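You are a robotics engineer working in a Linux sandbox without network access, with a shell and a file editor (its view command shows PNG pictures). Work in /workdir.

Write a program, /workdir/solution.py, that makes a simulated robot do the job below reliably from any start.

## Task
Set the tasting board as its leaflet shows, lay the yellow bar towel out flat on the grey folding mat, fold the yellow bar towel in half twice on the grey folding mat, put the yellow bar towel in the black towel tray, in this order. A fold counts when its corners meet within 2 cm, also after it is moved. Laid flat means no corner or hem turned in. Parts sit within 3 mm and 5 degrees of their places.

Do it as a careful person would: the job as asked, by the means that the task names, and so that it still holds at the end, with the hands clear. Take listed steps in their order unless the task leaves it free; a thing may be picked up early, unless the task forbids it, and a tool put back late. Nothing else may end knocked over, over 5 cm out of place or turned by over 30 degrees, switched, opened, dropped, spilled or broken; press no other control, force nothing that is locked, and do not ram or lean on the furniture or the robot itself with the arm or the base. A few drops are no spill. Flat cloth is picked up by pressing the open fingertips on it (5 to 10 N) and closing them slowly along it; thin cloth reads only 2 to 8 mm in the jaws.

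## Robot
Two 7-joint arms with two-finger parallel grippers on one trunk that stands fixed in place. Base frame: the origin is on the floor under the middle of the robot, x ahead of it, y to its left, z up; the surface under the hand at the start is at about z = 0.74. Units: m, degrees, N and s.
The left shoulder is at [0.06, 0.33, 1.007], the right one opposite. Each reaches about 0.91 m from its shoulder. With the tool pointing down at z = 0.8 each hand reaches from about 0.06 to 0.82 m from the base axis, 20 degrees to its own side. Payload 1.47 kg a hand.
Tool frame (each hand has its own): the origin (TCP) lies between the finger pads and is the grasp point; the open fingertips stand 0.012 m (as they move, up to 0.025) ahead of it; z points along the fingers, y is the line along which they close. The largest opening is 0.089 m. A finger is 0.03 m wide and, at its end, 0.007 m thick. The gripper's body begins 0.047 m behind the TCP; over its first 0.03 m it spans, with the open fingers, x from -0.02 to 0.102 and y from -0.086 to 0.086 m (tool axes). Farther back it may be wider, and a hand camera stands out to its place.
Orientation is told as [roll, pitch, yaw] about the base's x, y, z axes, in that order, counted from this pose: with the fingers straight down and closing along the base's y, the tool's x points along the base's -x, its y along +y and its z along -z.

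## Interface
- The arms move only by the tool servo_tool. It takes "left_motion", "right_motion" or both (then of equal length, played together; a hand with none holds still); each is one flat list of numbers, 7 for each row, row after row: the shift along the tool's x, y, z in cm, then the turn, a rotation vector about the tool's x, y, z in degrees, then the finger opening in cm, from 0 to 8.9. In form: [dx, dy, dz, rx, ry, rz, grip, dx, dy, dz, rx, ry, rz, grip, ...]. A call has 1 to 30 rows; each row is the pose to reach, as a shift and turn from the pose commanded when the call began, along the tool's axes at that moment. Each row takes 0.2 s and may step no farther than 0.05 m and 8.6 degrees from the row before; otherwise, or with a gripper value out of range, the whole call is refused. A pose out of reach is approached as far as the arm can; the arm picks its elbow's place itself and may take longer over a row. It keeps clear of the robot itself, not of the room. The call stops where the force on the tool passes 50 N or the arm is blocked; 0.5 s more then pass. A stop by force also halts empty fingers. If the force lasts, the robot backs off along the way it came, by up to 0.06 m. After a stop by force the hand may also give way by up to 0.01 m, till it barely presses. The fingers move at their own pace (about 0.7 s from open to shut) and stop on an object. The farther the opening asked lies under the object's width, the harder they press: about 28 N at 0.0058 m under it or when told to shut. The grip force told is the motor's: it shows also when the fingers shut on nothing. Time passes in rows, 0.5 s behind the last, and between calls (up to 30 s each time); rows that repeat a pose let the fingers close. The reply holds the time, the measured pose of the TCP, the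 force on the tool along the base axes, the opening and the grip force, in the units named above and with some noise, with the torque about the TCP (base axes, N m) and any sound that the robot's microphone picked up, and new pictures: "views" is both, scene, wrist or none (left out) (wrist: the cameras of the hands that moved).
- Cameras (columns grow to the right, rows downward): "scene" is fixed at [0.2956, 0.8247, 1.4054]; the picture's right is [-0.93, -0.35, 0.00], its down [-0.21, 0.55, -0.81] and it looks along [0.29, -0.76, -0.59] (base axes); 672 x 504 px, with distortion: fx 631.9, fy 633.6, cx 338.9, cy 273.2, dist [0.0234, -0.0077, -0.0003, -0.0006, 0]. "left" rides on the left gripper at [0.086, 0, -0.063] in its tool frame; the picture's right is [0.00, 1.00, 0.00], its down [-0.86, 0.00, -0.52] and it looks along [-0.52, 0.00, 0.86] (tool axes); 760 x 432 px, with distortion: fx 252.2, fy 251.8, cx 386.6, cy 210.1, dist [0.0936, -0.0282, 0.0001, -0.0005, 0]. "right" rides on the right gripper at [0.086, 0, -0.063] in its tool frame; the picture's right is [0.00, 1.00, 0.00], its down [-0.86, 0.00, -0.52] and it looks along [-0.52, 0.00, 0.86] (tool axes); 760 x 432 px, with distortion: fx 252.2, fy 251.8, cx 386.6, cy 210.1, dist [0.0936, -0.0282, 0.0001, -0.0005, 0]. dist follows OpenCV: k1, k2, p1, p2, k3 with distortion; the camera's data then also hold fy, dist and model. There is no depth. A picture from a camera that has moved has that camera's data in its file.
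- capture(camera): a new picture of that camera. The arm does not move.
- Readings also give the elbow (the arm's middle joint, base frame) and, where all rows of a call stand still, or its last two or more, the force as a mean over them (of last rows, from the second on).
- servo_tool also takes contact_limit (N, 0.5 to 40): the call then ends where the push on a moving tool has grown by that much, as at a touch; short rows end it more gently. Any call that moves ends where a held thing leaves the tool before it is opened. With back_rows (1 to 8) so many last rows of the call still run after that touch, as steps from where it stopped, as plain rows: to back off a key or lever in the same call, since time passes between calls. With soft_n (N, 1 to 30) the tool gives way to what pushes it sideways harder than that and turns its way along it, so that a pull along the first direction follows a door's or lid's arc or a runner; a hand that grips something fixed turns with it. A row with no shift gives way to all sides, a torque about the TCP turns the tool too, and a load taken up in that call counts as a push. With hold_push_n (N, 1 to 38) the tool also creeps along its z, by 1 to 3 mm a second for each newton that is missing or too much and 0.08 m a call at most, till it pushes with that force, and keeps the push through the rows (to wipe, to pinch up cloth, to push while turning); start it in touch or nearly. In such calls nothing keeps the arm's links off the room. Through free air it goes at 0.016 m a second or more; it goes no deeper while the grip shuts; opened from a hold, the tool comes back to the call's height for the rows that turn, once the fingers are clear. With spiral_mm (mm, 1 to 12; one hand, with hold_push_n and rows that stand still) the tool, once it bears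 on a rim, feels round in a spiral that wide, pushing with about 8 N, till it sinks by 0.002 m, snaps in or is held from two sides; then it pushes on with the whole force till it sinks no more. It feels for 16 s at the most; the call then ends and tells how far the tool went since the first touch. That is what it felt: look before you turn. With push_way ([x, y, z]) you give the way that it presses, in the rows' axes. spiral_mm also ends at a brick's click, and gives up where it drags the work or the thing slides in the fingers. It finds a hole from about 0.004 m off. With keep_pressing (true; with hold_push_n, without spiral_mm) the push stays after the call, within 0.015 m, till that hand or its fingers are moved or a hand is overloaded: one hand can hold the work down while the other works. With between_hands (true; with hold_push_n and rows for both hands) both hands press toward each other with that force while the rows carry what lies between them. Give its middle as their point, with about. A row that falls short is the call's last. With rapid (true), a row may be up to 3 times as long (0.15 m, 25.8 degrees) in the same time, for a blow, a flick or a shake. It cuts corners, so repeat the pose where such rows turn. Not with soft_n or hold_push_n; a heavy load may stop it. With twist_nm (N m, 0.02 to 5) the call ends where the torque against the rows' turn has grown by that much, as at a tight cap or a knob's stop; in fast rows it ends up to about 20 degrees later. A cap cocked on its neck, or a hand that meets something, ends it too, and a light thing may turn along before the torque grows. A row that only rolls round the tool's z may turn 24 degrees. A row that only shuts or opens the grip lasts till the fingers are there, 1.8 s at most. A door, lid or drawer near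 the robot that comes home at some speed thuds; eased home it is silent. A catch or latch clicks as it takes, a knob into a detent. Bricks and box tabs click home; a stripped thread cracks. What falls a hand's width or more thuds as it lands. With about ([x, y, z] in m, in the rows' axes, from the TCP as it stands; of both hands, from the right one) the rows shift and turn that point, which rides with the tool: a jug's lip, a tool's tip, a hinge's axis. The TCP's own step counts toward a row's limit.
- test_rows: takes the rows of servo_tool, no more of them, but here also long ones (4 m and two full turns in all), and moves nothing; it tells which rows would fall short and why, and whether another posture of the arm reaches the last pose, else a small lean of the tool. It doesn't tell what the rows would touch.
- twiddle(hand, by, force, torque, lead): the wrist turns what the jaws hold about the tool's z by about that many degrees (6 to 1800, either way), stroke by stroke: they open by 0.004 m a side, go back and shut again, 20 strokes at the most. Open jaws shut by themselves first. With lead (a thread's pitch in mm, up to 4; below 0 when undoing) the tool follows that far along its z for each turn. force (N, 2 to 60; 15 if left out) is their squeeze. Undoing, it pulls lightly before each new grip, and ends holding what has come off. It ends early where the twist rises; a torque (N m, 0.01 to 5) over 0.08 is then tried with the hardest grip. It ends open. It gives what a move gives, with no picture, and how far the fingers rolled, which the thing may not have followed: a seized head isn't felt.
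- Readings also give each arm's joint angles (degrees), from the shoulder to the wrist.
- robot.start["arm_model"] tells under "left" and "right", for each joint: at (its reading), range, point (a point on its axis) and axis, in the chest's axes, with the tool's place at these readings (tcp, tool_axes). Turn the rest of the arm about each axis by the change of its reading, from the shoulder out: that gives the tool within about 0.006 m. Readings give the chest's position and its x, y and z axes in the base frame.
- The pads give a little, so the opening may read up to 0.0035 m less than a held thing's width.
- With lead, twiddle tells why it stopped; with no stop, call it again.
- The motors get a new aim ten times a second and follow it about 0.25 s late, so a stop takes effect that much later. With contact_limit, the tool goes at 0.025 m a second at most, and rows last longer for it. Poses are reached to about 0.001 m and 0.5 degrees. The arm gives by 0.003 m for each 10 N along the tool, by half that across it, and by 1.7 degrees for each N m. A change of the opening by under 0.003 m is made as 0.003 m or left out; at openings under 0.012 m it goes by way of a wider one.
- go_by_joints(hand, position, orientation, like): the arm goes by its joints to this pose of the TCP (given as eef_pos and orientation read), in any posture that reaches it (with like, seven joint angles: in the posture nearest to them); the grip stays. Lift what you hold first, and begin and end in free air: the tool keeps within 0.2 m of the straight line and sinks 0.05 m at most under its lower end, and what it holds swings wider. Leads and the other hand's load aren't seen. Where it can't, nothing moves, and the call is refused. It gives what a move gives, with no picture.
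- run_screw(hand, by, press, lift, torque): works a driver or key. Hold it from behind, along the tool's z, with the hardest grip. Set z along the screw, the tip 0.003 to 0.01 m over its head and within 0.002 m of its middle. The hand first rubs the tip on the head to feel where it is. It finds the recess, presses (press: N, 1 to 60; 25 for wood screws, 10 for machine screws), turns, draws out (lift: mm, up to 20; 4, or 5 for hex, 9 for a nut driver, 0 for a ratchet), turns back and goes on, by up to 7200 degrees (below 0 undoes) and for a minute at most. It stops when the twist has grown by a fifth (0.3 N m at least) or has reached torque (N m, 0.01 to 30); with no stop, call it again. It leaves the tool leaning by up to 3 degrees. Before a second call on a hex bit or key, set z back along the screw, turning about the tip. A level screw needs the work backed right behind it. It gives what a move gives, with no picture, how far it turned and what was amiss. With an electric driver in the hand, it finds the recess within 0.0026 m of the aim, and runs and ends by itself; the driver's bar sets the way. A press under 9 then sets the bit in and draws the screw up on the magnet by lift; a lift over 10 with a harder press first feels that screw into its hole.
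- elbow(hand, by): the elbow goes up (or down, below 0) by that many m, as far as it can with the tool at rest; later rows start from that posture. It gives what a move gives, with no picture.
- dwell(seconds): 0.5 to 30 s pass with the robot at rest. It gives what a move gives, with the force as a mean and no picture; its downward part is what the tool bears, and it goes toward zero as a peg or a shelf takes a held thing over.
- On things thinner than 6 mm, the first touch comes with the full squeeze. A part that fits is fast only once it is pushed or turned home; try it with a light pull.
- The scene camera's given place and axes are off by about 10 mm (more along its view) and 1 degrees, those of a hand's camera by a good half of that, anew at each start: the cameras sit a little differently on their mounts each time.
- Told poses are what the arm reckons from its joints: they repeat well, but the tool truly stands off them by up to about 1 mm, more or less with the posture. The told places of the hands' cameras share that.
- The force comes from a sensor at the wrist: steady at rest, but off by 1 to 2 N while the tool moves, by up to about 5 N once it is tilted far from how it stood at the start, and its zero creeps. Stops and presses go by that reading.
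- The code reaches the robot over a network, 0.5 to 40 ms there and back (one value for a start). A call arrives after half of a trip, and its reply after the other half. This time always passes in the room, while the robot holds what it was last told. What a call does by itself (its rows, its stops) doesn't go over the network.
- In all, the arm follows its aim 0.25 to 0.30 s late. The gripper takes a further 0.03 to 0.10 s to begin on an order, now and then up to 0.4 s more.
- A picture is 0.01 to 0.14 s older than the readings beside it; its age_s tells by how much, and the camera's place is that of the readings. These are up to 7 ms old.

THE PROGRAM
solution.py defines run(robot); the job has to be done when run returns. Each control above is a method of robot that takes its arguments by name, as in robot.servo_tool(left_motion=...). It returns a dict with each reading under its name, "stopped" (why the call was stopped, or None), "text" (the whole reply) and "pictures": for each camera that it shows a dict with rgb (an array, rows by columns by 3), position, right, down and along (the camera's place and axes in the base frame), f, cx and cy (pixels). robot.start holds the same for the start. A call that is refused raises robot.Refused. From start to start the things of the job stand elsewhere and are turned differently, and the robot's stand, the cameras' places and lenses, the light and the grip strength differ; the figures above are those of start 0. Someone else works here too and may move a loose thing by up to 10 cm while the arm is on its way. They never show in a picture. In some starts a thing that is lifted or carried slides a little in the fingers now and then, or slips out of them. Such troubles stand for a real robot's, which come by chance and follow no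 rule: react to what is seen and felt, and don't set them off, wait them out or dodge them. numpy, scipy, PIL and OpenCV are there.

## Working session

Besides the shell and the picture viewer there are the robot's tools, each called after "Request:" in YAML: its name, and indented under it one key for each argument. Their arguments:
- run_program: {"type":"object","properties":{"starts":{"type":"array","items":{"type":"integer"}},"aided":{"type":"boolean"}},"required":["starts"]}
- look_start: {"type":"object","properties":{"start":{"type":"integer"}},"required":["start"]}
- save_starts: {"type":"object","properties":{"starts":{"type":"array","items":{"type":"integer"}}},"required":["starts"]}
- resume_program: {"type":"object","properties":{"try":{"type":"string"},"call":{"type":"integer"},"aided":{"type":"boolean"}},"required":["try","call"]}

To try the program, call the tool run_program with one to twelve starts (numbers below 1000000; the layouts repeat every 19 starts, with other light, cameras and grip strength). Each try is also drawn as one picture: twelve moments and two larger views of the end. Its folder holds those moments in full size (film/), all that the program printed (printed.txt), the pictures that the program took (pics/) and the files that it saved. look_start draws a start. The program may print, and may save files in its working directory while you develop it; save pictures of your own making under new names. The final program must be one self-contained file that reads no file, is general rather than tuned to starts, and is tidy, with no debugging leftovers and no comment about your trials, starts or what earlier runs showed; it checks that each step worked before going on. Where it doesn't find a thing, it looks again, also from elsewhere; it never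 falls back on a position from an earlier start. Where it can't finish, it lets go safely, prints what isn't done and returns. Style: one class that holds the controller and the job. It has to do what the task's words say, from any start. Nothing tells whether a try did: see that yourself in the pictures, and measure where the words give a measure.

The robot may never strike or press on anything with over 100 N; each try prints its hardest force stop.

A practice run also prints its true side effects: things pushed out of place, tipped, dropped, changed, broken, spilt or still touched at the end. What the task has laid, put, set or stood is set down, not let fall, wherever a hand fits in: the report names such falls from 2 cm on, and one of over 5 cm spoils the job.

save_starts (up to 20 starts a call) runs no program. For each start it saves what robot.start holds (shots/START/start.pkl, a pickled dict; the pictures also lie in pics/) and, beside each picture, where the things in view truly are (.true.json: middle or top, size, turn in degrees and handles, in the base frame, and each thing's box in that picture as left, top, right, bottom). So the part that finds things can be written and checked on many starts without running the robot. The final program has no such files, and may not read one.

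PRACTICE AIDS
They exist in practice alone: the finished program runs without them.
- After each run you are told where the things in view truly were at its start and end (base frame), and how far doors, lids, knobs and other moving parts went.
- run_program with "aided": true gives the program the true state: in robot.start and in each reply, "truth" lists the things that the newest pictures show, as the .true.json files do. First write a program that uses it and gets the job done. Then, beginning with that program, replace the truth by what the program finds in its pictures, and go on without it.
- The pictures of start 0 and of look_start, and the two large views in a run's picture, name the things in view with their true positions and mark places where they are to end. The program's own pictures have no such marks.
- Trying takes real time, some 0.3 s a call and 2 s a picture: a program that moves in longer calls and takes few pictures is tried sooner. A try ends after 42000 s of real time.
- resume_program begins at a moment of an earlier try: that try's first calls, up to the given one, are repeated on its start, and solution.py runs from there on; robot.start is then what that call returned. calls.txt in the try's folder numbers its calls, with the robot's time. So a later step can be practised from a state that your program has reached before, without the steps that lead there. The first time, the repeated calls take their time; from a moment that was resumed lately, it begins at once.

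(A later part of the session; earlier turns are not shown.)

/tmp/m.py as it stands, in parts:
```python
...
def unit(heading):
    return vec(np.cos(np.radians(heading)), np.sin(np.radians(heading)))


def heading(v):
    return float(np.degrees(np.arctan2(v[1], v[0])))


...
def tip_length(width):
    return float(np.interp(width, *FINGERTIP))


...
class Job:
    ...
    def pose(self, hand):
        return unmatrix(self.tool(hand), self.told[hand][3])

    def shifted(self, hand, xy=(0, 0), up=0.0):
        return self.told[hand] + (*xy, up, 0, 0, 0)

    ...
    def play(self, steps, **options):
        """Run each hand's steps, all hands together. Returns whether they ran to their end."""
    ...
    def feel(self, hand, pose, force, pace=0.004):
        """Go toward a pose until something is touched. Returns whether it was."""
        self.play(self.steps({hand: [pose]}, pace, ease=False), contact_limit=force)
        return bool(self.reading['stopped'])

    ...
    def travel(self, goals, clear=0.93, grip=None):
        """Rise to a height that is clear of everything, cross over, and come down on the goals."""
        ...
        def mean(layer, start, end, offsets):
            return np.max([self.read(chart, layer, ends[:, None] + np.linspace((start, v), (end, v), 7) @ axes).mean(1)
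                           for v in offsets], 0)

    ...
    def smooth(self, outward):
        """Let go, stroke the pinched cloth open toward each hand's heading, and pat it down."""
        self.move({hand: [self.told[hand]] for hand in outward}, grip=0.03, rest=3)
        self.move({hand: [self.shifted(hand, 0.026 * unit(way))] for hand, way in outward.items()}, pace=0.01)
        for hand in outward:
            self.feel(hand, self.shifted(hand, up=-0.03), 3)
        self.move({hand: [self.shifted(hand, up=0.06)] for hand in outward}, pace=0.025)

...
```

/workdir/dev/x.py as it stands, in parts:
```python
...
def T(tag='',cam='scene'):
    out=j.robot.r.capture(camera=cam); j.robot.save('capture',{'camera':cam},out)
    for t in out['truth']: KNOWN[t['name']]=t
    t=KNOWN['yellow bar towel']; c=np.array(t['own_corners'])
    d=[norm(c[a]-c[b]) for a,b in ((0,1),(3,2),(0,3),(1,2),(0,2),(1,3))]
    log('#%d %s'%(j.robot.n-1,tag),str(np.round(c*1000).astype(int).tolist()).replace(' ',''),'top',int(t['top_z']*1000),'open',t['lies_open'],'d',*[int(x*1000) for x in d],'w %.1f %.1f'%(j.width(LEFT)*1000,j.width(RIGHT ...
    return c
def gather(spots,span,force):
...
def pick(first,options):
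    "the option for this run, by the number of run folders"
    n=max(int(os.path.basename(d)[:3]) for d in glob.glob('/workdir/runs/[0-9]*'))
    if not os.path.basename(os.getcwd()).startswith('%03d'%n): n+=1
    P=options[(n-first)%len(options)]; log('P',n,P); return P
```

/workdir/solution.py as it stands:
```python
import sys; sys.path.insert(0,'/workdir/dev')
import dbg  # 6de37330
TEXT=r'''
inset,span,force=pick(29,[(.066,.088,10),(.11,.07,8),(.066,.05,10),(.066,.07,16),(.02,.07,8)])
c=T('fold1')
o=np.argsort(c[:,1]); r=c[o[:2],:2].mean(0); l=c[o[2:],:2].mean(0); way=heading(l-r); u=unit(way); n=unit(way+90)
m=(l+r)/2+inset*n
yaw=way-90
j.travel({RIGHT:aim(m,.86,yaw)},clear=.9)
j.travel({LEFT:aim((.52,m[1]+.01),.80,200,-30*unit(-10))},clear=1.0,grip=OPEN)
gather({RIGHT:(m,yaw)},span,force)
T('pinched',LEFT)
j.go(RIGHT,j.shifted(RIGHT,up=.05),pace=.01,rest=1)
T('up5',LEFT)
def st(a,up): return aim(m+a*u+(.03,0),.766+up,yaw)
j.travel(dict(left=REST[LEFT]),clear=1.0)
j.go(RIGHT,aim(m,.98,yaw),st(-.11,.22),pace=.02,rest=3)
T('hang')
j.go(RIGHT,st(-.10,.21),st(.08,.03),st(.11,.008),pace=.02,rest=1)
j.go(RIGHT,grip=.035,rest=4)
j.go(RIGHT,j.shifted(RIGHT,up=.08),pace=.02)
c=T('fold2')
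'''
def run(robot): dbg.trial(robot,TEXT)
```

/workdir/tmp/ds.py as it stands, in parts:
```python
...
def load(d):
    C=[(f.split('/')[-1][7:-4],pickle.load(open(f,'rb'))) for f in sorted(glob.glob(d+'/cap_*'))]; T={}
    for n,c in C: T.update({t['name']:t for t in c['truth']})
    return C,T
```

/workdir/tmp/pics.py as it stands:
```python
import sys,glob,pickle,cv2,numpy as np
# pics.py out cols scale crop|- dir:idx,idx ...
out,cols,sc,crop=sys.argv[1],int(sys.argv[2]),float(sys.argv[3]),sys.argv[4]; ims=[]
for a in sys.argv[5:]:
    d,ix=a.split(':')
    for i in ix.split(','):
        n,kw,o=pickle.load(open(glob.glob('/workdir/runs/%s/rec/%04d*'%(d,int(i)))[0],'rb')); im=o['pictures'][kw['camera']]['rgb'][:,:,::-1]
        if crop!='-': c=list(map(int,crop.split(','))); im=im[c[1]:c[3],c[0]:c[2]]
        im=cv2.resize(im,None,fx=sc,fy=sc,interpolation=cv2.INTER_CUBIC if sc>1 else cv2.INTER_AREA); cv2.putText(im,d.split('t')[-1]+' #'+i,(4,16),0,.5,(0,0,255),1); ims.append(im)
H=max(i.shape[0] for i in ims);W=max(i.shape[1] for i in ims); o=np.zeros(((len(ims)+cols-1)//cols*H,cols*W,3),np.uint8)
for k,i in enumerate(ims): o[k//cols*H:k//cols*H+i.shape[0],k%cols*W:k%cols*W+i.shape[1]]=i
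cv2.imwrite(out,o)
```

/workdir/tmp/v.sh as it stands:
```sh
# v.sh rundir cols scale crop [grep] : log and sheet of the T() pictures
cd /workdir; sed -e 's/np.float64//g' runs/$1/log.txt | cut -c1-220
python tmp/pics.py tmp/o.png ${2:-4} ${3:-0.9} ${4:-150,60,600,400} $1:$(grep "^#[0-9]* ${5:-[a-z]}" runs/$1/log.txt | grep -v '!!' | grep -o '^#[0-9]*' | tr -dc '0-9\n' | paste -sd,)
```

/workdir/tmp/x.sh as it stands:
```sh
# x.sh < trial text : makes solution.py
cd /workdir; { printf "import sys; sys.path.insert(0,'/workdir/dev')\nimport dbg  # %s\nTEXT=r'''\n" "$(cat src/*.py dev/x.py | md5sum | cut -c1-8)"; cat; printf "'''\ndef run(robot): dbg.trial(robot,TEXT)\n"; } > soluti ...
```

Request:
resume_program:
  try: "026_start83"
  call: 72
  aided: true

```text
start 83: the program ran to its end; ended at 207 s after 21 calls; force stops 0; side effects: none; picture: runs/032_start83/film.png
truly, at the start (base frame, m): tasting board middle [0.421, 0.279, 0.752], turned -91.0 degrees; orange tasting cup middle [0.309, 0.239, 0.766], turned 108.0 degrees; orange name sign middle [0.333, 0.335, 0.78], turned -93.0 degrees; green tasting cup middle [0.313, 0.411, 0.766], turned 69.0 degrees; green name sign middle [0.232, 0.25, 0.78], turned 50.0 degrees; purple tasting cup middle [0.257, 0.324, 0.766], turned 100.0 degrees; purple name sign middle [0.232, 0.141, 0.78], turned 171.0 degrees; cocoa shaker middle [0.306, 0.132, 0.769], turned -51.0 degrees; yellow bar towel middle [0.601, -0.068, 0.744], its own corners [[0.566, 0.121, 0.741], [0.628, -0.02, 0.743], [0.617, -0.151, 0.744], [0.56, 0.055, 0.742]], 44% lying open; grey folding mat top [0.37, -0.15, 0.74], turned 90.0 degrees; black towel tray inside top [0.62, 0.305, 0.744], turned 90.0 degrees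; black towel tray middle [0.62, 0.305, 0.752], turned -90.0 degrees
truly, at the end (base frame, m): tasting board middle [0.421, 0.279, 0.752], turned -91.0 degrees; orange tasting cup middle [0.309, 0.239, 0.766], turned 108.0 degrees; orange name sign middle [0.333, 0.335, 0.78], turned -93.0 degrees; green tasting cup middle [0.313, 0.411, 0.766], turned 69.0 degrees; green name sign middle [0.232, 0.25, 0.78], turned 50.0 degrees; purple tasting cup middle [0.257, 0.324, 0.766], turned 100.0 degrees; purple name sign middle [0.232, 0.141, 0.78], turned 171.0 degrees; cocoa shaker middle [0.306, 0.132, 0.769], turned -51.0 degrees; yellow bar towel middle [0.345, -0.119, 0.749], its own corners [[0.389, -0.234, 0.742], [0.415, -0.186, 0.741], [0.399, -0.227, 0.745], [0.401, -0.22, 0.744]], 25% lying open; grey folding mat top [0.37, -0.15, 0.74], turned 90.0 degrees; black towel tray inside top [0.62, 0.305, 0.744], turned 90.0 degrees
```

```bash
cd /workdir; for n in 029 030 031 032; do grep -v 'fold1' runs/${n}_start83/log.txt | sed 's/np.float64//g' | cut -c1-150; done; python tmp/pics.py tmp/o.png 4 1.5 250,130,530,330 $(for n in 029 030 031 032; do echo ${n}_start83:$(grep -E '^#[0-9]* (pinched|up5)' runs/${n}_start83/log.txt | grep -o '^#[0-9]*' | tr -dc '0-9\n' | paste -sd,); done)
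```

```text
P 29 (0.066, 0.088, 10)
#4 !! ['left hand out of reach, approached as far as the arm can: row 20 (row 20: the arm is stretched; short by 0.029 m and 4.0 degrees)']
#7 !! ['left hand out of reach, approached as far as the arm can: row 11 (row 11: the arm is stretched; short by 0.036 m and 5.0 degrees)']
  gather {'right': (1.9)} {'right': 4.0}
#12 pinched [[393,9,741],[399,-5,748],[382,-324,743],[383,-319,741]] top 780 open 0.4 d 16 5 328 319 333 314 w 88.7 4.0
#14 up5 [[395,-11,741],[401,-25,748],[381,-314,743],[383,-309,741]] top 828 open 0.37 d 16 5 298 289 303 284 w 88.7 4.0
#17 hang [[419,-257,792],[403,-211,811],[400,-285,783],[401,-281,786]] top 993 open 0.07 d 52 5 30 79 35 74 w 88.7 4.0
#21 fold2 [[421,-181,742],[418,-134,741],[405,-217,742],[405,-210,741]] top 781 open 0.25 d 47 7 33 84 39 77 w 88.7 35.2
P 30 (0.11, 0.07, 8)
#4 !! ['left hand out of reach, approached as far as the arm can: row 20 (row 20: the arm is stretched; short by 0.029 m and 5.0 degrees)']
#7 !! ['left hand out of reach, approached as far as the arm can: row 11 (row 11: the arm is stretched; short by 0.036 m and 6.0 degrees)']
  gather {'right': (1.8)} {'right': 3.6}
#12 pinched [[335,41,741],[341,26,749],[361,-343,743],[363,-337,741]] top 776 open 0.46 d 18 6 379 369 384 363 w 88.7 3.6
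#14 up5 [[334,21,741],[340,6,749],[362,-323,743],[364,-316,741]] top 826 open 0.41 d 18 7 338 329 345 322 w 88.7 3.6
#17 hang [[362,-258,762],[354,-242,767],[374,-284,773],[373,-277,772]] top 990 open 0.09 d 18 7 24 46 30 40 w 88.7 3.6
#21 fold2 [[361,-233,744],[349,-203,741],[385,-226,742],[381,-220,741]] top 780 open 0.28 d 32 7 24 42 25 36 w 88.7 34.4
P 31 (0.066, 0.05, 10)
#4 !! ['left hand out of reach, approached as far as the arm can: row 20 (row 20: the arm is stretched; short by 0.029 m and 4.0 degrees)']
#7 !! ['left hand out of reach, approached as far as the arm can: row 11 (row 11: the arm is stretched; short by 0.036 m and 5.0 degrees)']
  gather {'right': (1.6)} {'right': 7.2}
#12 pinched [[376,40,741],[383,25,748],[386,-346,743],[387,-339,741]] top 771 open 0.46 d 17 7 379 371 386 364 w 88.7 7.2
#14 up5 [[380,17,741],[386,1,748],[387,-324,743],[388,-320,741]] top 813 open 0.42 d 18 4 337 325 341 321 w 88.7 4.0
#17 hang [[389,-243,760],[385,-235,775],[411,-277,770],[412,-272,770]] top 978 open 0.07 d 17 5 38 49 41 46 w 88.7 4.0
#21 fold2 [[389,-226,741],[382,-189,741],[409,-232,743],[408,-229,742]] top 772 open 0.27 d 37 3 19 50 20 47 w 88.7 34.4
P 32 (0.066, 0.07, 16)
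#4 !! ['left hand out of reach, approached as far as the arm can: row 20 (row 20: the arm is stretched; short by 0.029 m and 4.0 degrees)']
#7 !! ['left hand out of reach, approached as far as the arm can: row 11 (row 11: the arm is stretched; short by 0.036 m and 5.0 degrees)']
  gather {'right': (1.7)} {'right': 3.6}
#12 pinched [[381,30,741],[388,16,748],[387,-331,743],[389,-325,741]] top 771 open 0.44 d 17 6 355 347 361 341 w 88.7 3.6
#14 up5 [[384,13,741],[390,-2,748],[387,-314,743],[389,-307,741]] top 820 open 0.4 d 17 7 320 312 327 305 w 88.7 3.6
#17 hang [[392,-258,759],[410,-244,786],[402,-285,780],[405,-282,785]] top 987 open 0.07 d 35 6 37 42 35 38 w 88.7 3.6
#21 fold2 [[389,-234,742],[415,-186,741],[399,-227,745],[401,-220,744]] top 776 open 0.25 d 54 7 18 44 12 36 w 88.7 35.2
```

View /workdir/tmp/o.png

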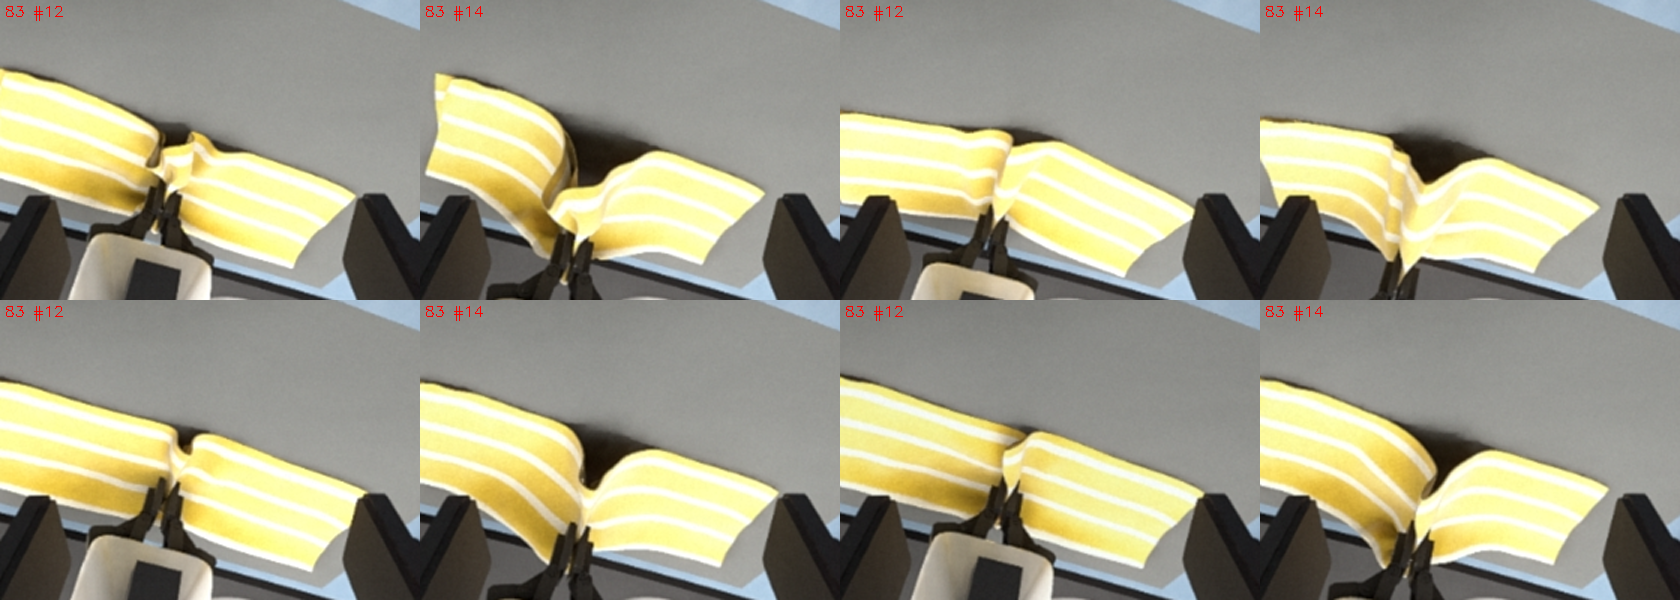

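```bash
cd /workdir; sh tmp/x.sh <<'E'
inset,span,force,sg=pick(33,[(.06,.05,8,1),(.06,.05,8,-1),(.06,.042,8,1)])
c=T('fold1')
o=np.argsort(c[:,1]); r=c[o[:2],:2].mean(0); l=c[o[2:],:2].mean(0); way=heading(l-r); u=unit(way); n=unit(way+90)
m=(l+r)/2+inset*n
yaw=way-270
j.travel({RIGHT:aim(m,.86,yaw),LEFT:aim((.25,.6),1.0,180)},clear=.9)
gather({RIGHT:(m,yaw)},span,force)
h=.205-span/2
def st(a,up,lean=0): return aim(m+sg*a*u+(.06,0),.766+up,yaw,lean*sg*u)
j.go(RIGHT,aim(m,.98,yaw),st(-.19,h+.03),pace=.02,rest=3)
T('hang')
j.go(RIGHT,st(-.17,h+.015),st(-.05,h-.03),pace=.02)
T('touch')
j.go(RIGHT,st(.10,.03),st(.14,.008),pace=.02,rest=1)
T('laid')
j.go(RIGHT,grip=.035,rest=4)
j.go(RIGHT,j.shifted(RIGHT,.04*sg*u,.004),pace=.01)
j.go(RIGHT,j.shifted(RIGHT,up=.1),pace=.02)
c=T('fold2')
E
cat > tmp/m.sh <<'E'
# m.sh "runs" start grep cols scale crop : logs and sheet
cd /workdir; for n in $1; do grep -v "${SKIP:-zzz}" runs/${n}_start$2/log.txt | sed 's/np.float64//g' | cut -c1-${W:-150}; done
python tmp/pics.py tmp/o.png $4 $5 $6 $(for n in $1; do echo ${n}_start$2:$(grep -E "^#[0-9]* ($3)" runs/${n}_start$2/log.txt | grep -o '^#[0-9]*' | tr -dc '0-9\n' | paste -sd,); done)
E
```

```text
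(no output)
```

Request:
resume_program:
  try: "026_start83"
  call: 72
  aided: true

```text
start 83: the program ran to its end; ended at 183 s after 16 calls; force stops 0; side effects: none; picture: runs/033_start83/film.png
truly, at the start (base frame, m): tasting board middle [0.421, 0.279, 0.752], turned -91.0 degrees; orange tasting cup middle [0.309, 0.239, 0.766], turned 108.0 degrees; orange name sign middle [0.333, 0.335, 0.78], turned -93.0 degrees; green tasting cup middle [0.313, 0.411, 0.766], turned 69.0 degrees; green name sign middle [0.232, 0.25, 0.78], turned 50.0 degrees; purple tasting cup middle [0.257, 0.324, 0.766], turned 100.0 degrees; purple name sign middle [0.232, 0.141, 0.78], turned 171.0 degrees; cocoa shaker middle [0.306, 0.132, 0.769], turned -51.0 degrees; yellow bar towel middle [0.601, -0.068, 0.744], its own corners [[0.566, 0.121, 0.741], [0.628, -0.02, 0.743], [0.617, -0.151, 0.744], [0.56, 0.055, 0.742]], 44% lying open; grey folding mat top [0.37, -0.15, 0.74], turned 90.0 degrees; black towel tray inside top [0.62, 0.305, 0.744], turned 90.0 degrees; black towel tray middle [0.62, 0.305, 0.752], turned -90.0 degrees
truly, at the end (base frame, m): tasting board middle [0.421, 0.279, 0.752], turned -91.0 degrees; orange tasting cup middle [0.309, 0.239, 0.766], turned 108.0 degrees; orange name sign middle [0.333, 0.335, 0.78], turned -93.0 degrees; green tasting cup middle [0.313, 0.411, 0.766], turned 69.0 degrees; green name sign middle [0.232, 0.25, 0.78], turned 50.0 degrees; purple tasting cup middle [0.257, 0.324, 0.766], turned 100.0 degrees; purple name sign middle [0.232, 0.141, 0.78], turned 171.0 degrees; cocoa shaker middle [0.306, 0.132, 0.769], turned -51.0 degrees; yellow bar towel middle [0.38, -0.094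, 0.746], its own corners [[0.416, -0.206, 0.742], [0.403, -0.172, 0.741], [0.441, -0.2, 0.743], [0.442, -0.2, 0.741]], 29% lying open; grey folding mat top [0.37, -0.15, 0.74], turned 90.0 degrees; black towel tray inside top [0.62, 0.305, 0.744], turned 90.0 degrees; black towel tray middle [0.62, 0.305, 0.752], turned -90.0 degrees
```

Request:
resume_program:
  try: "026_start83"
  call: 72
  aided: true

```text
start 83: the program ran to its end; ended at 185 s after 16 calls; force stops 0; side effects: none; picture: runs/034_start83/film.png
truly, at the start (base frame, m): tasting board middle [0.421, 0.279, 0.752], turned -91.0 degrees; orange tasting cup middle [0.309, 0.239, 0.766], turned 108.0 degrees; orange name sign middle [0.333, 0.335, 0.78], turned -93.0 degrees; green tasting cup middle [0.313, 0.411, 0.766], turned 69.0 degrees; green name sign middle [0.232, 0.25, 0.78], turned 50.0 degrees; purple tasting cup middle [0.257, 0.324, 0.766], turned 100.0 degrees; purple name sign middle [0.232, 0.141, 0.78], turned 171.0 degrees; cocoa shaker middle [0.306, 0.132, 0.769], turned -51.0 degrees; yellow bar towel middle [0.601, -0.068, 0.744], its own corners [[0.566, 0.121, 0.741], [0.628, -0.02, 0.743], [0.617, -0.151, 0.744], [0.56, 0.055, 0.742]], 44% lying open; grey folding mat top [0.37, -0.15, 0.74], turned 90.0 degrees; black towel tray inside top [0.62, 0.305, 0.744], turned 90.0 degrees; black towel tray middle [0.62, 0.305, 0.752], turned -90.0 degrees
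truly, at the end (base frame, m): tasting board middle [0.421, 0.279, 0.752], turned -91.0 degrees; orange tasting cup middle [0.309, 0.239, 0.766], turned 108.0 degrees; orange name sign middle [0.333, 0.335, 0.78], turned -93.0 degrees; green tasting cup middle [0.313, 0.411, 0.766], turned 69.0 degrees; green name sign middle [0.232, 0.25, 0.78], turned 50.0 degrees; purple tasting cup middle [0.257, 0.324, 0.766], turned 100.0 degrees; purple name sign middle [0.232, 0.141, 0.78], turned 171.0 degrees; cocoa shaker middle [0.306, 0.132, 0.769], turned -51.0 degrees; yellow bar towel middle [0.383, -0.227, 0.746], its own corners [[0.431, -0.115, 0.743], [0.432, -0.14, 0.752], [0.445, -0.124, 0.741], [0.439, -0.121, 0.743]], 28% lying open; grey folding mat top [0.37, -0.15, 0.74], turned 90.0 degrees; black towel tray inside top [0.62, 0.305, 0.744], turned 90.0 degrees; orange t-shirt middle [0.36, -0.555, 0.749], its own corners (two of the hem, then the upper outer ends) [[0.388, -0.539, 0.748], [0.466, -0.461, 0.755], [0.44, -0.779, 0.741], [0.461, -0.488, 0.748]], the middle of its top edge [0.484, -0.524, 0.742], 46% lying open
```

Request:
resume_program:
  try: "026_start83"
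  call: 72
  aided: true

```text
start 83: the program ran to its end; ended at 184 s after 16 calls; force stops 0; side effects: none; picture: runs/035_start83/film.png
truly, at the start (base frame, m): tasting board middle [0.421, 0.279, 0.752], turned -91.0 degrees; orange tasting cup middle [0.309, 0.239, 0.766], turned 108.0 degrees; orange name sign middle [0.333, 0.335, 0.78], turned -93.0 degrees; green tasting cup middle [0.313, 0.411, 0.766], turned 69.0 degrees; green name sign middle [0.232, 0.25, 0.78], turned 50.0 degrees; purple tasting cup middle [0.257, 0.324, 0.766], turned 100.0 degrees; purple name sign middle [0.232, 0.141, 0.78], turned 171.0 degrees; cocoa shaker middle [0.306, 0.132, 0.769], turned -51.0 degrees; yellow bar towel middle [0.601, -0.068, 0.744], its own corners [[0.566, 0.121, 0.741], [0.628, -0.02, 0.743], [0.617, -0.151, 0.744], [0.56, 0.055, 0.742]], 44% lying open; grey folding mat top [0.37, -0.15, 0.74], turned 90.0 degrees; black towel tray inside top [0.62, 0.305, 0.744], turned 90.0 degrees; black towel tray middle [0.62, 0.305, 0.752], turned -90.0 degrees
truly, at the end (base frame, m): tasting board middle [0.421, 0.279, 0.752], turned -91.0 degrees; orange tasting cup middle [0.309, 0.239, 0.766], turned 108.0 degrees; orange name sign middle [0.333, 0.335, 0.78], turned -93.0 degrees; green tasting cup middle [0.313, 0.411, 0.766], turned 69.0 degrees; green name sign middle [0.232, 0.25, 0.78], turned 50.0 degrees; purple tasting cup middle [0.257, 0.324, 0.766], turned 100.0 degrees; purple name sign middle [0.232, 0.141, 0.78], turned 171.0 degrees; cocoa shaker middle [0.306, 0.132, 0.769], turned -51.0 degrees; yellow bar towel middle [0.373, -0.103, 0.75], its own corners [[0.341, -0.161, 0.741], [0.439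, -0.174, 0.741], [0.438, -0.183, 0.742], [0.387, -0.199, 0.741]], 30% lying open; grey folding mat top [0.37, -0.15, 0.74], turned 90.0 degrees; black towel tray inside top [0.62, 0.305, 0.744], turned 90.0 degrees; black towel tray middle [0.62, 0.305, 0.752], turned -90.0 degrees
```

```bash
cd /workdir; SKIP=fold1 sh tmp/m.sh "033 034 035" 83 'hang|touch|laid|fold2' 4 1.4 320,60,590,310
```

```text
P 33 (0.06, 0.05, 8, 1)
  gather {'right': (1.4)} {'right': 4.4}
#8 hang [[414,-334,748],[409,-327,764],[434,-362,757],[433,-358,758]] top 973 open 0.07 d 18 4 32 43 35 39 w 29.6 4.0
#10 touch [[420,-289,741],[401,-255,741],[448,-288,743],[446,-282,741]] top 914 open 0.14 d 38 6 26 57 28 52 w 29.6 4.0
#12 laid [[416,-208,742],[403,-174,741],[441,-210,743],[443,-205,741]] top 776 open 0.27 d 36 5 27 52 25 50 w 29.6 4.0
#16 fold2 [[416,-206,742],[403,-172,741],[441,-200,743],[442,-200,741]] top 772 open 0.29 d 36 2 26 47 25 48 w 29.6 35.2
P 34 (0.06, 0.05, 8, -1)
  gather {'right': (1.9)} {'right': 4.0}
#8 hang [[419,51,751],[417,59,771],[436,17,757],[432,22,757]] top 972 open 0.08 d 21 6 32 48 38 42 w 29.6 3.6
#10 touch [[426,-11,741],[424,-27,750],[436,-34,741],[429,-30,743]] top 912 open 0.14 d 18 8 19 16 25 9 w 29.6 3.6
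#12 laid [[439,-98,741],[437,-114,751],[447,-117,741],[442,-113,743]] top 772 open 0.26 d 18 6 15 14 20 9 w 29.6 4.4
#16 fold2 [[431,-115,743],[432,-140,752],[445,-124,741],[439,-121,743]] top 772 open 0.28 d 26 7 10 23 16 22 w 29.6 35.2
P 35 (0.06, 0.042, 8, 1)
  gather {'right': (1.7)} {'right': 2.1}
#8 hang [[351,-242,741],[444,-335,764],[430,-359,758],[363,-346,742]] top 970 open 0.12 d 133 70 104 28 142 84 w 29.6 2.1
#10 touch [[349,-240,741],[445,-280,741],[446,-300,741],[362,-337,741]] top 910 open 0.18 d 104 91 97 20 114 100 w 29.6 2.1
#12 laid [[343,-181,741],[440,-195,741],[439,-206,744],[386,-218,741]] top 783 open 0.28 d 98 54 56 11 99 58 w 29.6 2.5
#16 fold2 [[341,-161,741],[439,-174,741],[438,-183,742],[387,-199,741]] top 783 open 0.3 d 98 53 59 9 99 57 w 29.6 35.2
```

View /workdir/tmp/o.png

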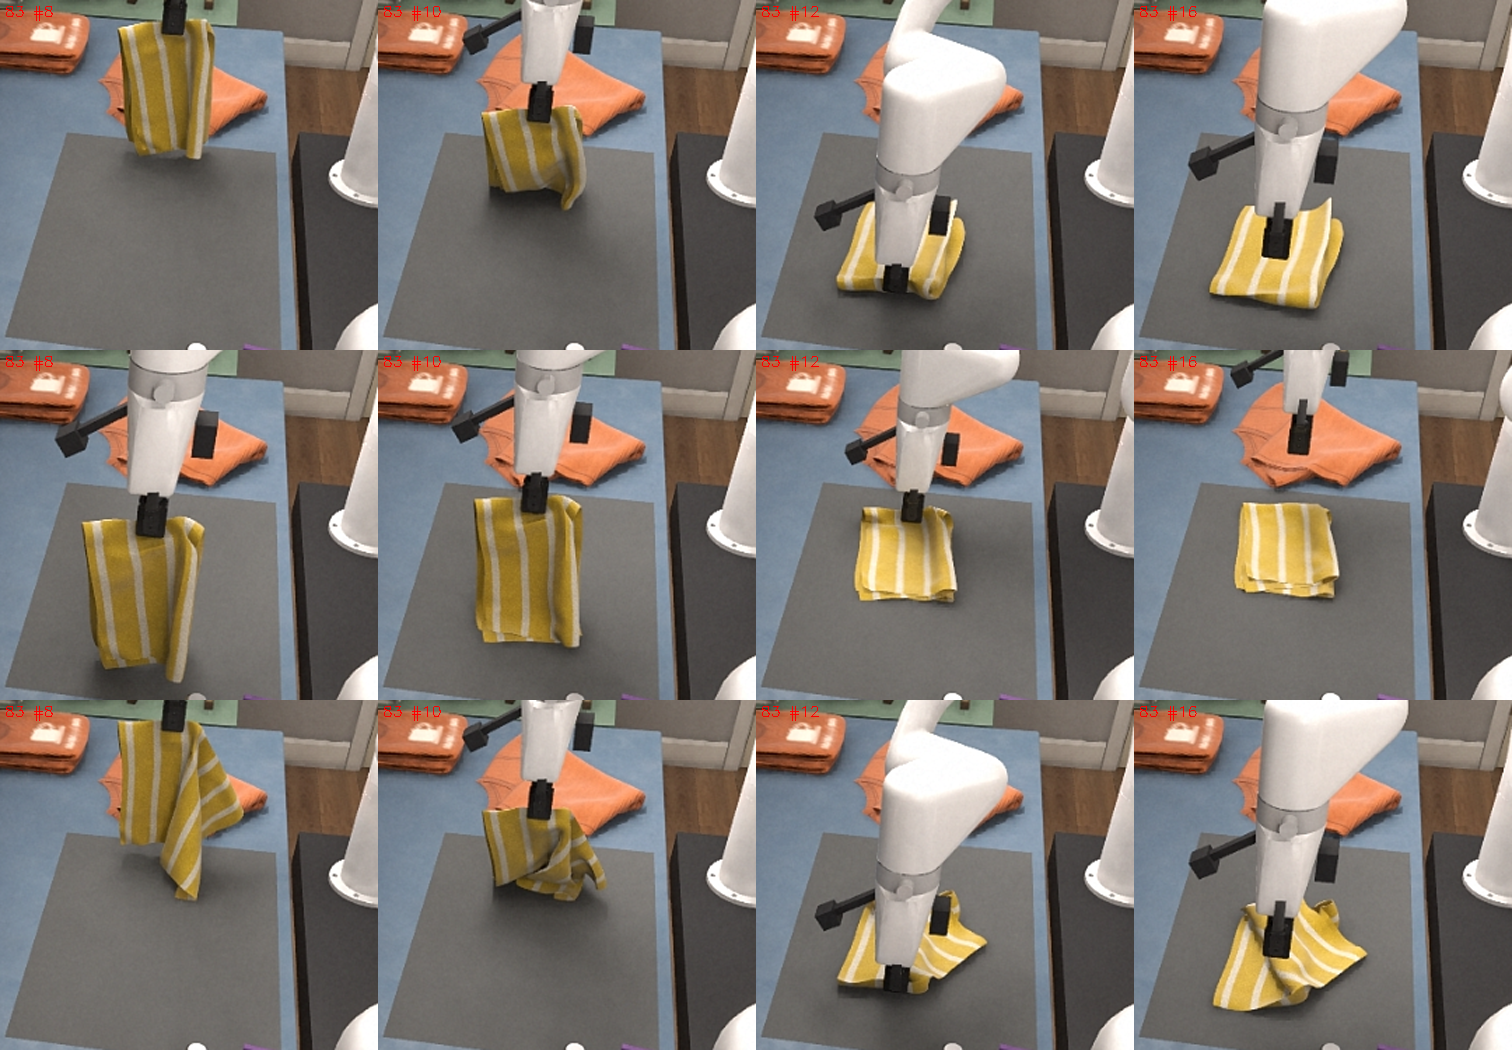

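```bash
cd /workdir; python - <<'E'
import sys,glob,pickle,cv2,numpy as np
ims=[]
def get(d,i):
    n,kw,o=pickle.load(open(glob.glob('/workdir/runs/%s/rec/%04d*'%(d,i))[0],'rb')); return o['pictures'][kw['camera']]['rgb'][:,:,::-1]
ims=[get('025_start273',i) for i in (201,226,229,235)]
o=np.vstack([np.hstack(ims[:2]),np.hstack(ims[2:])]); cv2.imwrite('tmp/o.png',o)
E
grep -E 'flat|laid' runs/011_start*/log.txt | cut -c1-230 | head -30
```

```text
runs/011_start102/log.txt:TOWEL laid [[0.278, -0.032, 0.745], [0.279, -0.268, 0.752], [0.656, -0.293, 0.743], [0.673, -0.025, 0.744]] top 0.756 open 0.98 sides [0.236 0.378 0.269 0.395] {}
runs/011_start102/log.txt:TOWEL flat1 [[0.257, -0.021, 0.741], [0.26, -0.287, 0.747], [0.656, -0.293, 0.743], [0.67, -0.024, 0.744]] top 0.75 open 1.0 sides [0.266 0.396 0.269 0.413] {}
runs/011_start102/log.txt:TOWEL laid [[0.253, 0.043, 0.746], [0.499, 0.024, 0.752], [0.506, -0.357, 0.761], [0.257, -0.37, 0.741]] top 0.763 open 0.98 sides [0.247 0.381 0.25  0.413] {}
runs/011_start102/log.txt:TOWEL flat2 [[0.273, 0.072, 0.746], [0.535, 0.059, 0.751], [0.539, -0.344, 0.741], [0.266, -0.342, 0.741]] top 0.751 open 1.0 sides [0.262 0.403 0.273 0.414] {}
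runs/011_start102/log.txt:TOWEL laid [[0.512, 0.048, 0.754], [0.527, 0.057, 0.751], [0.522, -0.342, 0.741], [0.522, -0.32, 0.749]] top 0.759 open 0.5 sides [0.018 0.399 0.023 0.368] {}
runs/011_start102/log.txt:TOWEL laid [[0.526, 0.058, 0.751], [0.53, 0.046, 0.75], [0.516, 0.005, 0.754], [0.528, 0.006, 0.775]] top 0.788 open 0.26 sides [0.013 0.044 0.024 0.057] {}
runs/011_start102/log.txt:TOWEL laid [[0.664, 0.389, 0.772], [0.704, 0.254, 0.746], [0.678, 0.414, 0.745], [0.663, 0.397, 0.745]] top 0.785 open 0.25 sides [0.143 0.162 0.023 0.028] {}
runs/011_start26/log.txt:TOWEL laid [[0.277, -0.032, 0.744], [0.279, -0.27, 0.748], [0.655, -0.293, 0.743], [0.672, -0.025, 0.741]] top 0.756 open 0.98 sides [0.238 0.377 0.269 0.395] {}
runs/011_start26/log.txt:TOWEL flat1 [[0.26, -0.018, 0.741], [0.253, -0.28, 0.749], [0.655, -0.293, 0.743], [0.672, -0.025, 0.741]] top 0.751 open 0.99 sides [0.262 0.402 0.269 0.412] {}
runs/011_start26/log.txt:TOWEL laid [[0.252, 0.038, 0.745], [0.501, 0.02, 0.753], [0.503, -0.362, 0.758], [0.264, -0.377, 0.741]] top 0.76 open 0.96 sides [0.25  0.382 0.24  0.415] {}
runs/011_start26/log.txt:TOWEL flat2 [[0.252, 0.038, 0.745], [0.514, 0.033, 0.75], [0.536, -0.366, 0.742], [0.264, -0.377, 0.741]] top 0.75 open 0.99 sides [0.262 0.4   0.272 0.415] {}
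runs/011_start26/log.txt:TOWEL laid [[0.488, 0.034, 0.755], [0.563, 0.055, 0.75], [0.469, -0.34, 0.741], [0.212, -0.248, 0.753]] top 0.767 open 0.77 sides [0.078 0.406 0.273 0.395] {}
runs/011_start26/log.txt:TOWEL laid [[0.498, 0.022, 0.742], [0.562, 0.034, 0.75], [0.425, -0.104, 0.759], [0.393, 0.057, 0.753]] top 0.783 open 0.34 sides [0.066 0.195 0.164 0.111] {}
runs/011_start26/log.txt:TOWEL laid [[0.682, 0.353, 0.762], [0.662, 0.33, 0.745], [0.669, 0.297, 0.773], [0.575, 0.396, 0.745]] top 0.797 open 0.18 sides [0.035 0.044 0.139 0.117] {}
runs/011_start45/log.txt:TOWEL laid [[0.275, -0.032, 0.745], [0.278, -0.272, 0.752], [0.653, -0.294, 0.742], [0.669, -0.027, 0.742]] top 0.763 open 0.97 sides [0.24  0.376 0.267 0.394] {}
runs/011_start45/log.txt:TOWEL flat1 [[0.22, -0.05, 0.741], [0.235, -0.309, 0.753], [0.632, -0.306, 0.742], [0.634, -0.038, 0.742]] top 0.753 open 0.99 sides [0.26  0.397 0.268 0.414] {}
runs/011_start45/log.txt:TOWEL laid [[0.262, 0.054, 0.746], [0.5, 0.018, 0.763], [0.513, -0.344, 0.743], [0.259, -0.361, 0.741]] top 0.764 open 0.98 sides [0.241 0.363 0.255 0.415] {}
runs/011_start45/log.txt:TOWEL flat2 [[0.278, 0.074, 0.746], [0.542, 0.059, 0.754], [0.541, -0.34, 0.748], [0.27, -0.341, 0.741]] top 0.757 open 1.0 sides [0.265 0.399 0.271 0.415] {}
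runs/011_start45/log.txt:TOWEL laid [[0.519, 0.052, 0.756], [0.54, 0.07, 0.741], [0.517, -0.34, 0.742], [0.525, -0.311, 0.749]] top 0.761 open 0.52 sides [0.031 0.411 0.031 0.363] {}
runs/011_start45/log.txt:TOWEL laid [[0.536, 0.06, 0.756], [0.543, 0.054, 0.741], [0.523, 0.019, 0.761], [0.538, 0.02, 0.786]] top 0.796 open 0.25 sides [0.018 0.045 0.029 0.05 ] {}
runs/011_start45/log.txt:TOWEL laid [[0.671, 0.391, 0.768], [0.652, 0.302, 0.751], [0.673, 0.41, 0.754], [0.674, 0.374, 0.745]] top 0.787 open 0.24 sides [0.093 0.11  0.037 0.029] {}
runs/011_start64/log.txt:TOWEL laid [[0.276, -0.032, 0.744], [0.28, -0.272, 0.746], [0.656, -0.292, 0.743], [0.671, -0.024, 0.742]] top 0.757 open 0.98 sides [0.24  0.377 0.268 0.395] {}
runs/011_start64/log.txt:TOWEL flat1 [[0.239, -0.033, 0.741], [0.241, -0.298, 0.749], [0.646, -0.296, 0.743], [0.653, -0.028, 0.742]] top 0.751 open 1.0 sides [0.265 0.405 0.268 0.414] {}
runs/011_start64/log.txt:TOWEL laid [[0.255, 0.049, 0.746], [0.502, 0.025, 0.754], [0.508, -0.364, 0.757], [0.254, -0.367, 0.741]] top 0.761 open 0.99 sides [0.248 0.389 0.255 0.416] {}
runs/011_start64/log.txt:TOWEL flat2 [[0.256, 0.049, 0.746], [0.521, 0.041, 0.749], [0.527, -0.366, 0.741], [0.254, -0.367, 0.741]] top 0.749 open 1.0 sides [0.265 0.407 0.273 0.416] {}
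runs/011_start64/log.txt:TOWEL laid [[0.467, 0.035, 0.794], [0.525, 0.049, 0.749], [0.495, -0.353, 0.741], [0.485, -0.317, 0.752]] top 0.794 open 0.57 sides [0.075 0.403 0.039 0.355] {}
runs/011_start64/log.txt:TOWEL laid [[0.461, 0.064, 0.741], [0.524, 0.031, 0.749], [0.487, 0.001, 0.769], [0.471, 0.036, 0.772]] top 0.782 open 0.27 sides [0.072 0.052 0.039 0.043] {}
runs/011_start64/log.txt:TOWEL laid [[0.657, 0.389, 0.745], [0.57, 0.232, 0.745], [0.678, 0.413, 0.753], [0.674, 0.391, 0.75]] top 0.787 open 0.23 sides [0.179 0.211 0.023 0.018] {}
runs/011_start7/log.txt:TOWEL laid [[0.277, -0.031, 0.745], [0.28, -0.271, 0.751], [0.656, -0.292, 0.743], [0.67, -0.027, 0.741]] top 0.755 open 0.97 sides [0.24  0.377 0.265 0.393] {}
runs/011_start7/log.txt:TOWEL flat1 [[0.238, -0.033, 0.741], [0.241, -0.296, 0.748], [0.646, -0.298, 0.742], [0.652, -0.032, 0.741]] top 0.751 open 1.0 sides [0.263 0.405 0.266 0.414] {}
```

View /workdir/tmp/o.png

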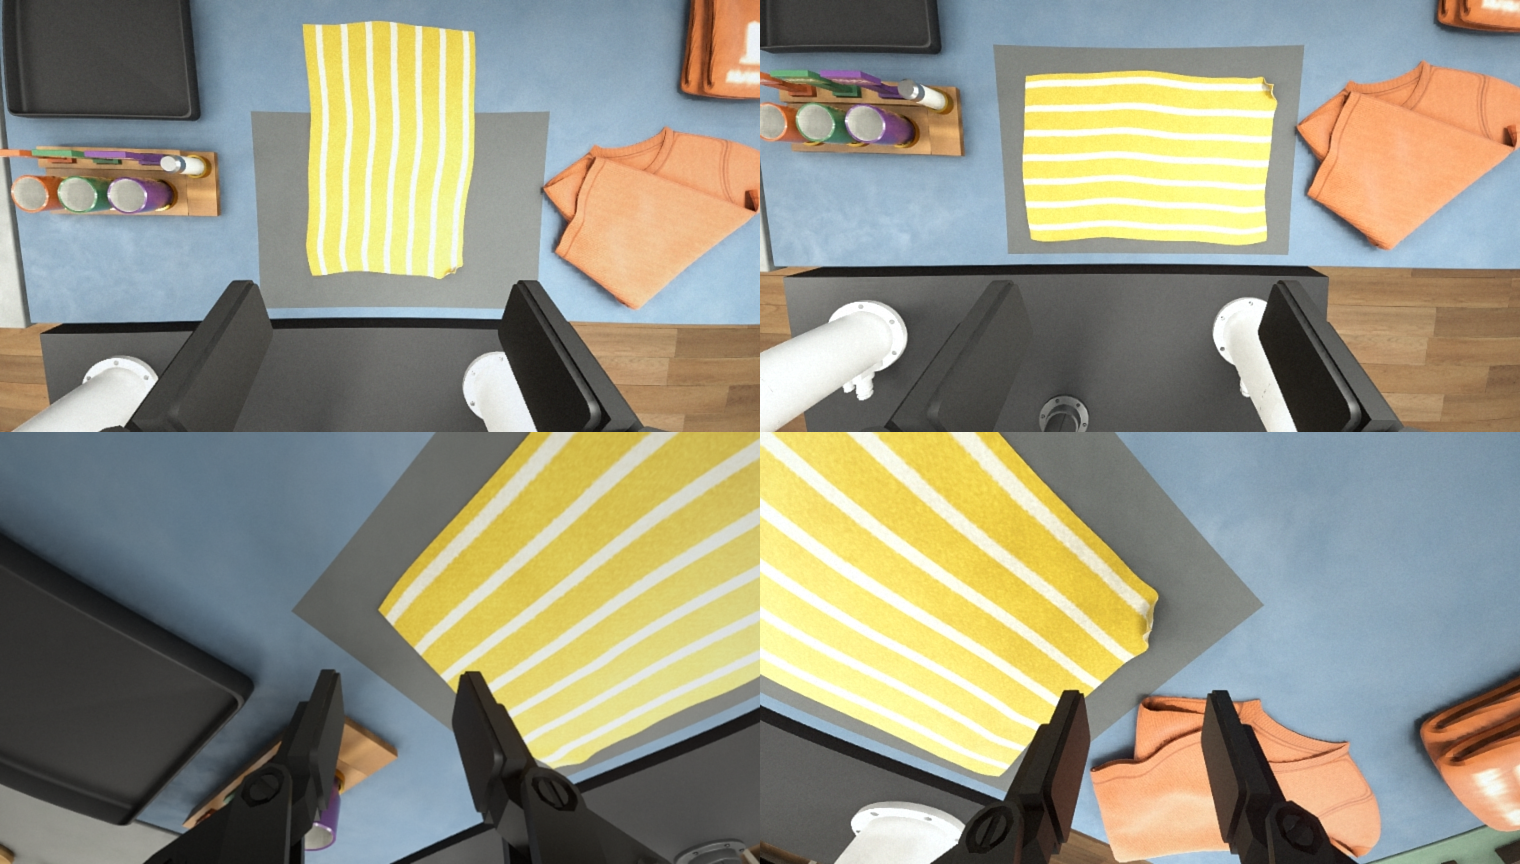

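```bash
cd /workdir; sh tmp/x.sh <<'E'
tip=vec(.497,-.356); inw=135; yaw=-135; u=unit(inw)
def F(d,up,w=0): return aim(tip+d*u,TABLE+tip_length(w)+up,yaw)
def look(tag):
    j.go(RIGHT,F(.03,.07),rest=1); j.go(RIGHT,grip=.06,rest=3); T(tag,RIGHT); j.go(RIGHT,grip=0,rest=3)
j.travel({RIGHT:F(.06,.08)},grip=0)
look('before')
for force,sec in ((5,1),(20,6)):
    j.go(RIGHT,F(.06,.02),F(.06,.005),pace=.02); j.go(RIGHT,F(.018,.005),pace=.006)
    j.feel(RIGHT,F(.018,-.01),2)
    j.play({RIGHT:[(j.told[RIGHT].copy(),0)]*(5*sec)},hold_push_n=force)
    T('pressing',RIGHT)
    look('pressed')
# counter pinch: open fingers land inside, slide out, then pinch
w=.052
j.go(RIGHT,F(.06,.03,w),F(.06,.005,w),pace=.02,grip=w); j.go(RIGHT,F(.036,.005,w),pace=.006)
j.feel(RIGHT,F(.036,-.01,w),2)
ups=j.pose(RIGHT)[2]-F(0,0,w)[2]
ws=w,*np.linspace(w,.013,7),0,0,0
j.play({RIGHT:[(F(.036+(w-x)/2,ups,w),x) for x in ws]},hold_push_n=5)
j.go(RIGHT,j.shifted(RIGHT,up=.008),rest=1)
T('pinched',RIGHT)
j.smooth({RIGHT:inw+180})
look('after')
E
```

```text
(no output)
```

Request:
resume_program:
  try: "025_start273"
  call: 226
  aided: true

```text
start 273: the program ran to its end; ended at 433 s after 37 calls; force stops 0; side effects: none; picture: runs/036_start273/film.png
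truly, at the start (base frame, m): tasting board middle [0.421, 0.279, 0.752], turned -91.0 degrees; orange tasting cup middle [0.309, 0.239, 0.766], turned 108.0 degrees; orange name sign middle [0.333, 0.335, 0.78], turned -93.0 degrees; green tasting cup middle [0.313, 0.411, 0.766], turned 69.0 degrees; green name sign middle [0.232, 0.25, 0.78], turned 50.0 degrees; purple tasting cup middle [0.257, 0.324, 0.766], turned 100.0 degrees; purple name sign middle [0.232, 0.141, 0.78], turned 171.0 degrees; cocoa shaker middle [0.306, 0.132, 0.769], turned -51.0 degrees; yellow bar towel middle [0.601, -0.068, 0.744], its own corners [[0.566, 0.121, 0.741], [0.628, -0.02, 0.743], [0.617, -0.151, 0.744], [0.56, 0.055, 0.742]], 44% lying open; grey folding mat top [0.37, -0.15, 0.74], turned 90.0 degrees; black towel tray inside top [0.62, 0.305, 0.744], turned 90.0 degrees; black towel tray middle [0.62, 0.305, 0.752], turned -90.0 degrees
truly, at the end (base frame, m): tasting board middle [0.421, 0.279, 0.752], turned -91.0 degrees; orange tasting cup middle [0.404, 0.368, 0.778], turned -142.0 degrees; orange name sign middle [0.459, 0.368, 0.789], turned -91.0 degrees; green tasting cup middle [0.403, 0.303, 0.778], turned -42.0 degrees; green name sign middle [0.458, 0.301, 0.789], turned -91.0 degrees; purple tasting cup middle [0.403, 0.237, 0.778], turned 9.0 degrees; purple name sign middle [0.457, 0.235, 0.789], turned 89.0 degrees; cocoa shaker middle [0.448, 0.174, 0.781], turned -102.0 degrees; yellow bar towel middle [0.364, -0.15, 0.741], its own corners [[0.229, -0.359, 0.741], [0.464, -0.344, 0.741], [0.494, 0.047, 0.743], [0.228, 0.05, 0.741]], 99% lying open; grey folding mat top [0.37, -0.15, 0.74], turned 90.0 degrees; black towel tray inside top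 [0.62, 0.305, 0.744], turned 90.0 degrees; orange t-shirt middle [0.36, -0.555, 0.749], its own corners (two of the hem, then the upper outer ends) [[0.388, -0.539, 0.748], [0.466, -0.461, 0.755], [0.44, -0.779, 0.741], [0.461, -0.488, 0.748]], the middle of its top edge [0.484, -0.524, 0.742], 46% lying open; folded orange t-shirt middle [0.66, -0.674, 0.771], turned -89.0 degrees; folded orange t-shirt middle [0.67, -0.67, 0.75], turned -91.0 degrees
```

```bash
cd /workdir; sh tmp/m.sh 036 273 '[a-z]' 4 1.3 230,100,550,340
```

```text
#4 before [[226,-356,741],[476,-343,760],[494,47,743],[227,54,742]] top 760 open 1.0 d 251 267 410 390 483 468 w 88.7 60.1
#10 pressing [[225,-356,741],[492,-362,741],[494,47,743],[227,54,742]] top 745 open 1.0 d 267 267 410 409 484 493 w 88.7 0.0
#13 pressed [[225,-356,741],[489,-359,749],[494,47,743],[227,54,742]] top 750 open 1.0 d 264 267 410 406 484 489 w 88.7 60.1
#19 pressing [[225,-356,741],[494,-362,741],[494,47,743],[227,54,742]] top 745 open 1.0 d 269 267 410 409 484 494 w 88.7 0.0
#22 pressed [[225,-356,741],[488,-359,749],[494,47,743],[227,54,742]] top 750 open 1.0 d 263 267 410 406 484 488 w 88.7 60.1
#29 pinched [[230,-359,741],[454,-323,741],[494,47,743],[228,50,741]] top 770 open 0.97 d 226 266 409 372 484 436 w 88.7 3.1
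#36 after [[229,-359,741],[464,-344,741],[494,47,743],[228,50,741]] top 756 open 0.99 d 235 266 409 392 484 459 w 88.7 60.1
```

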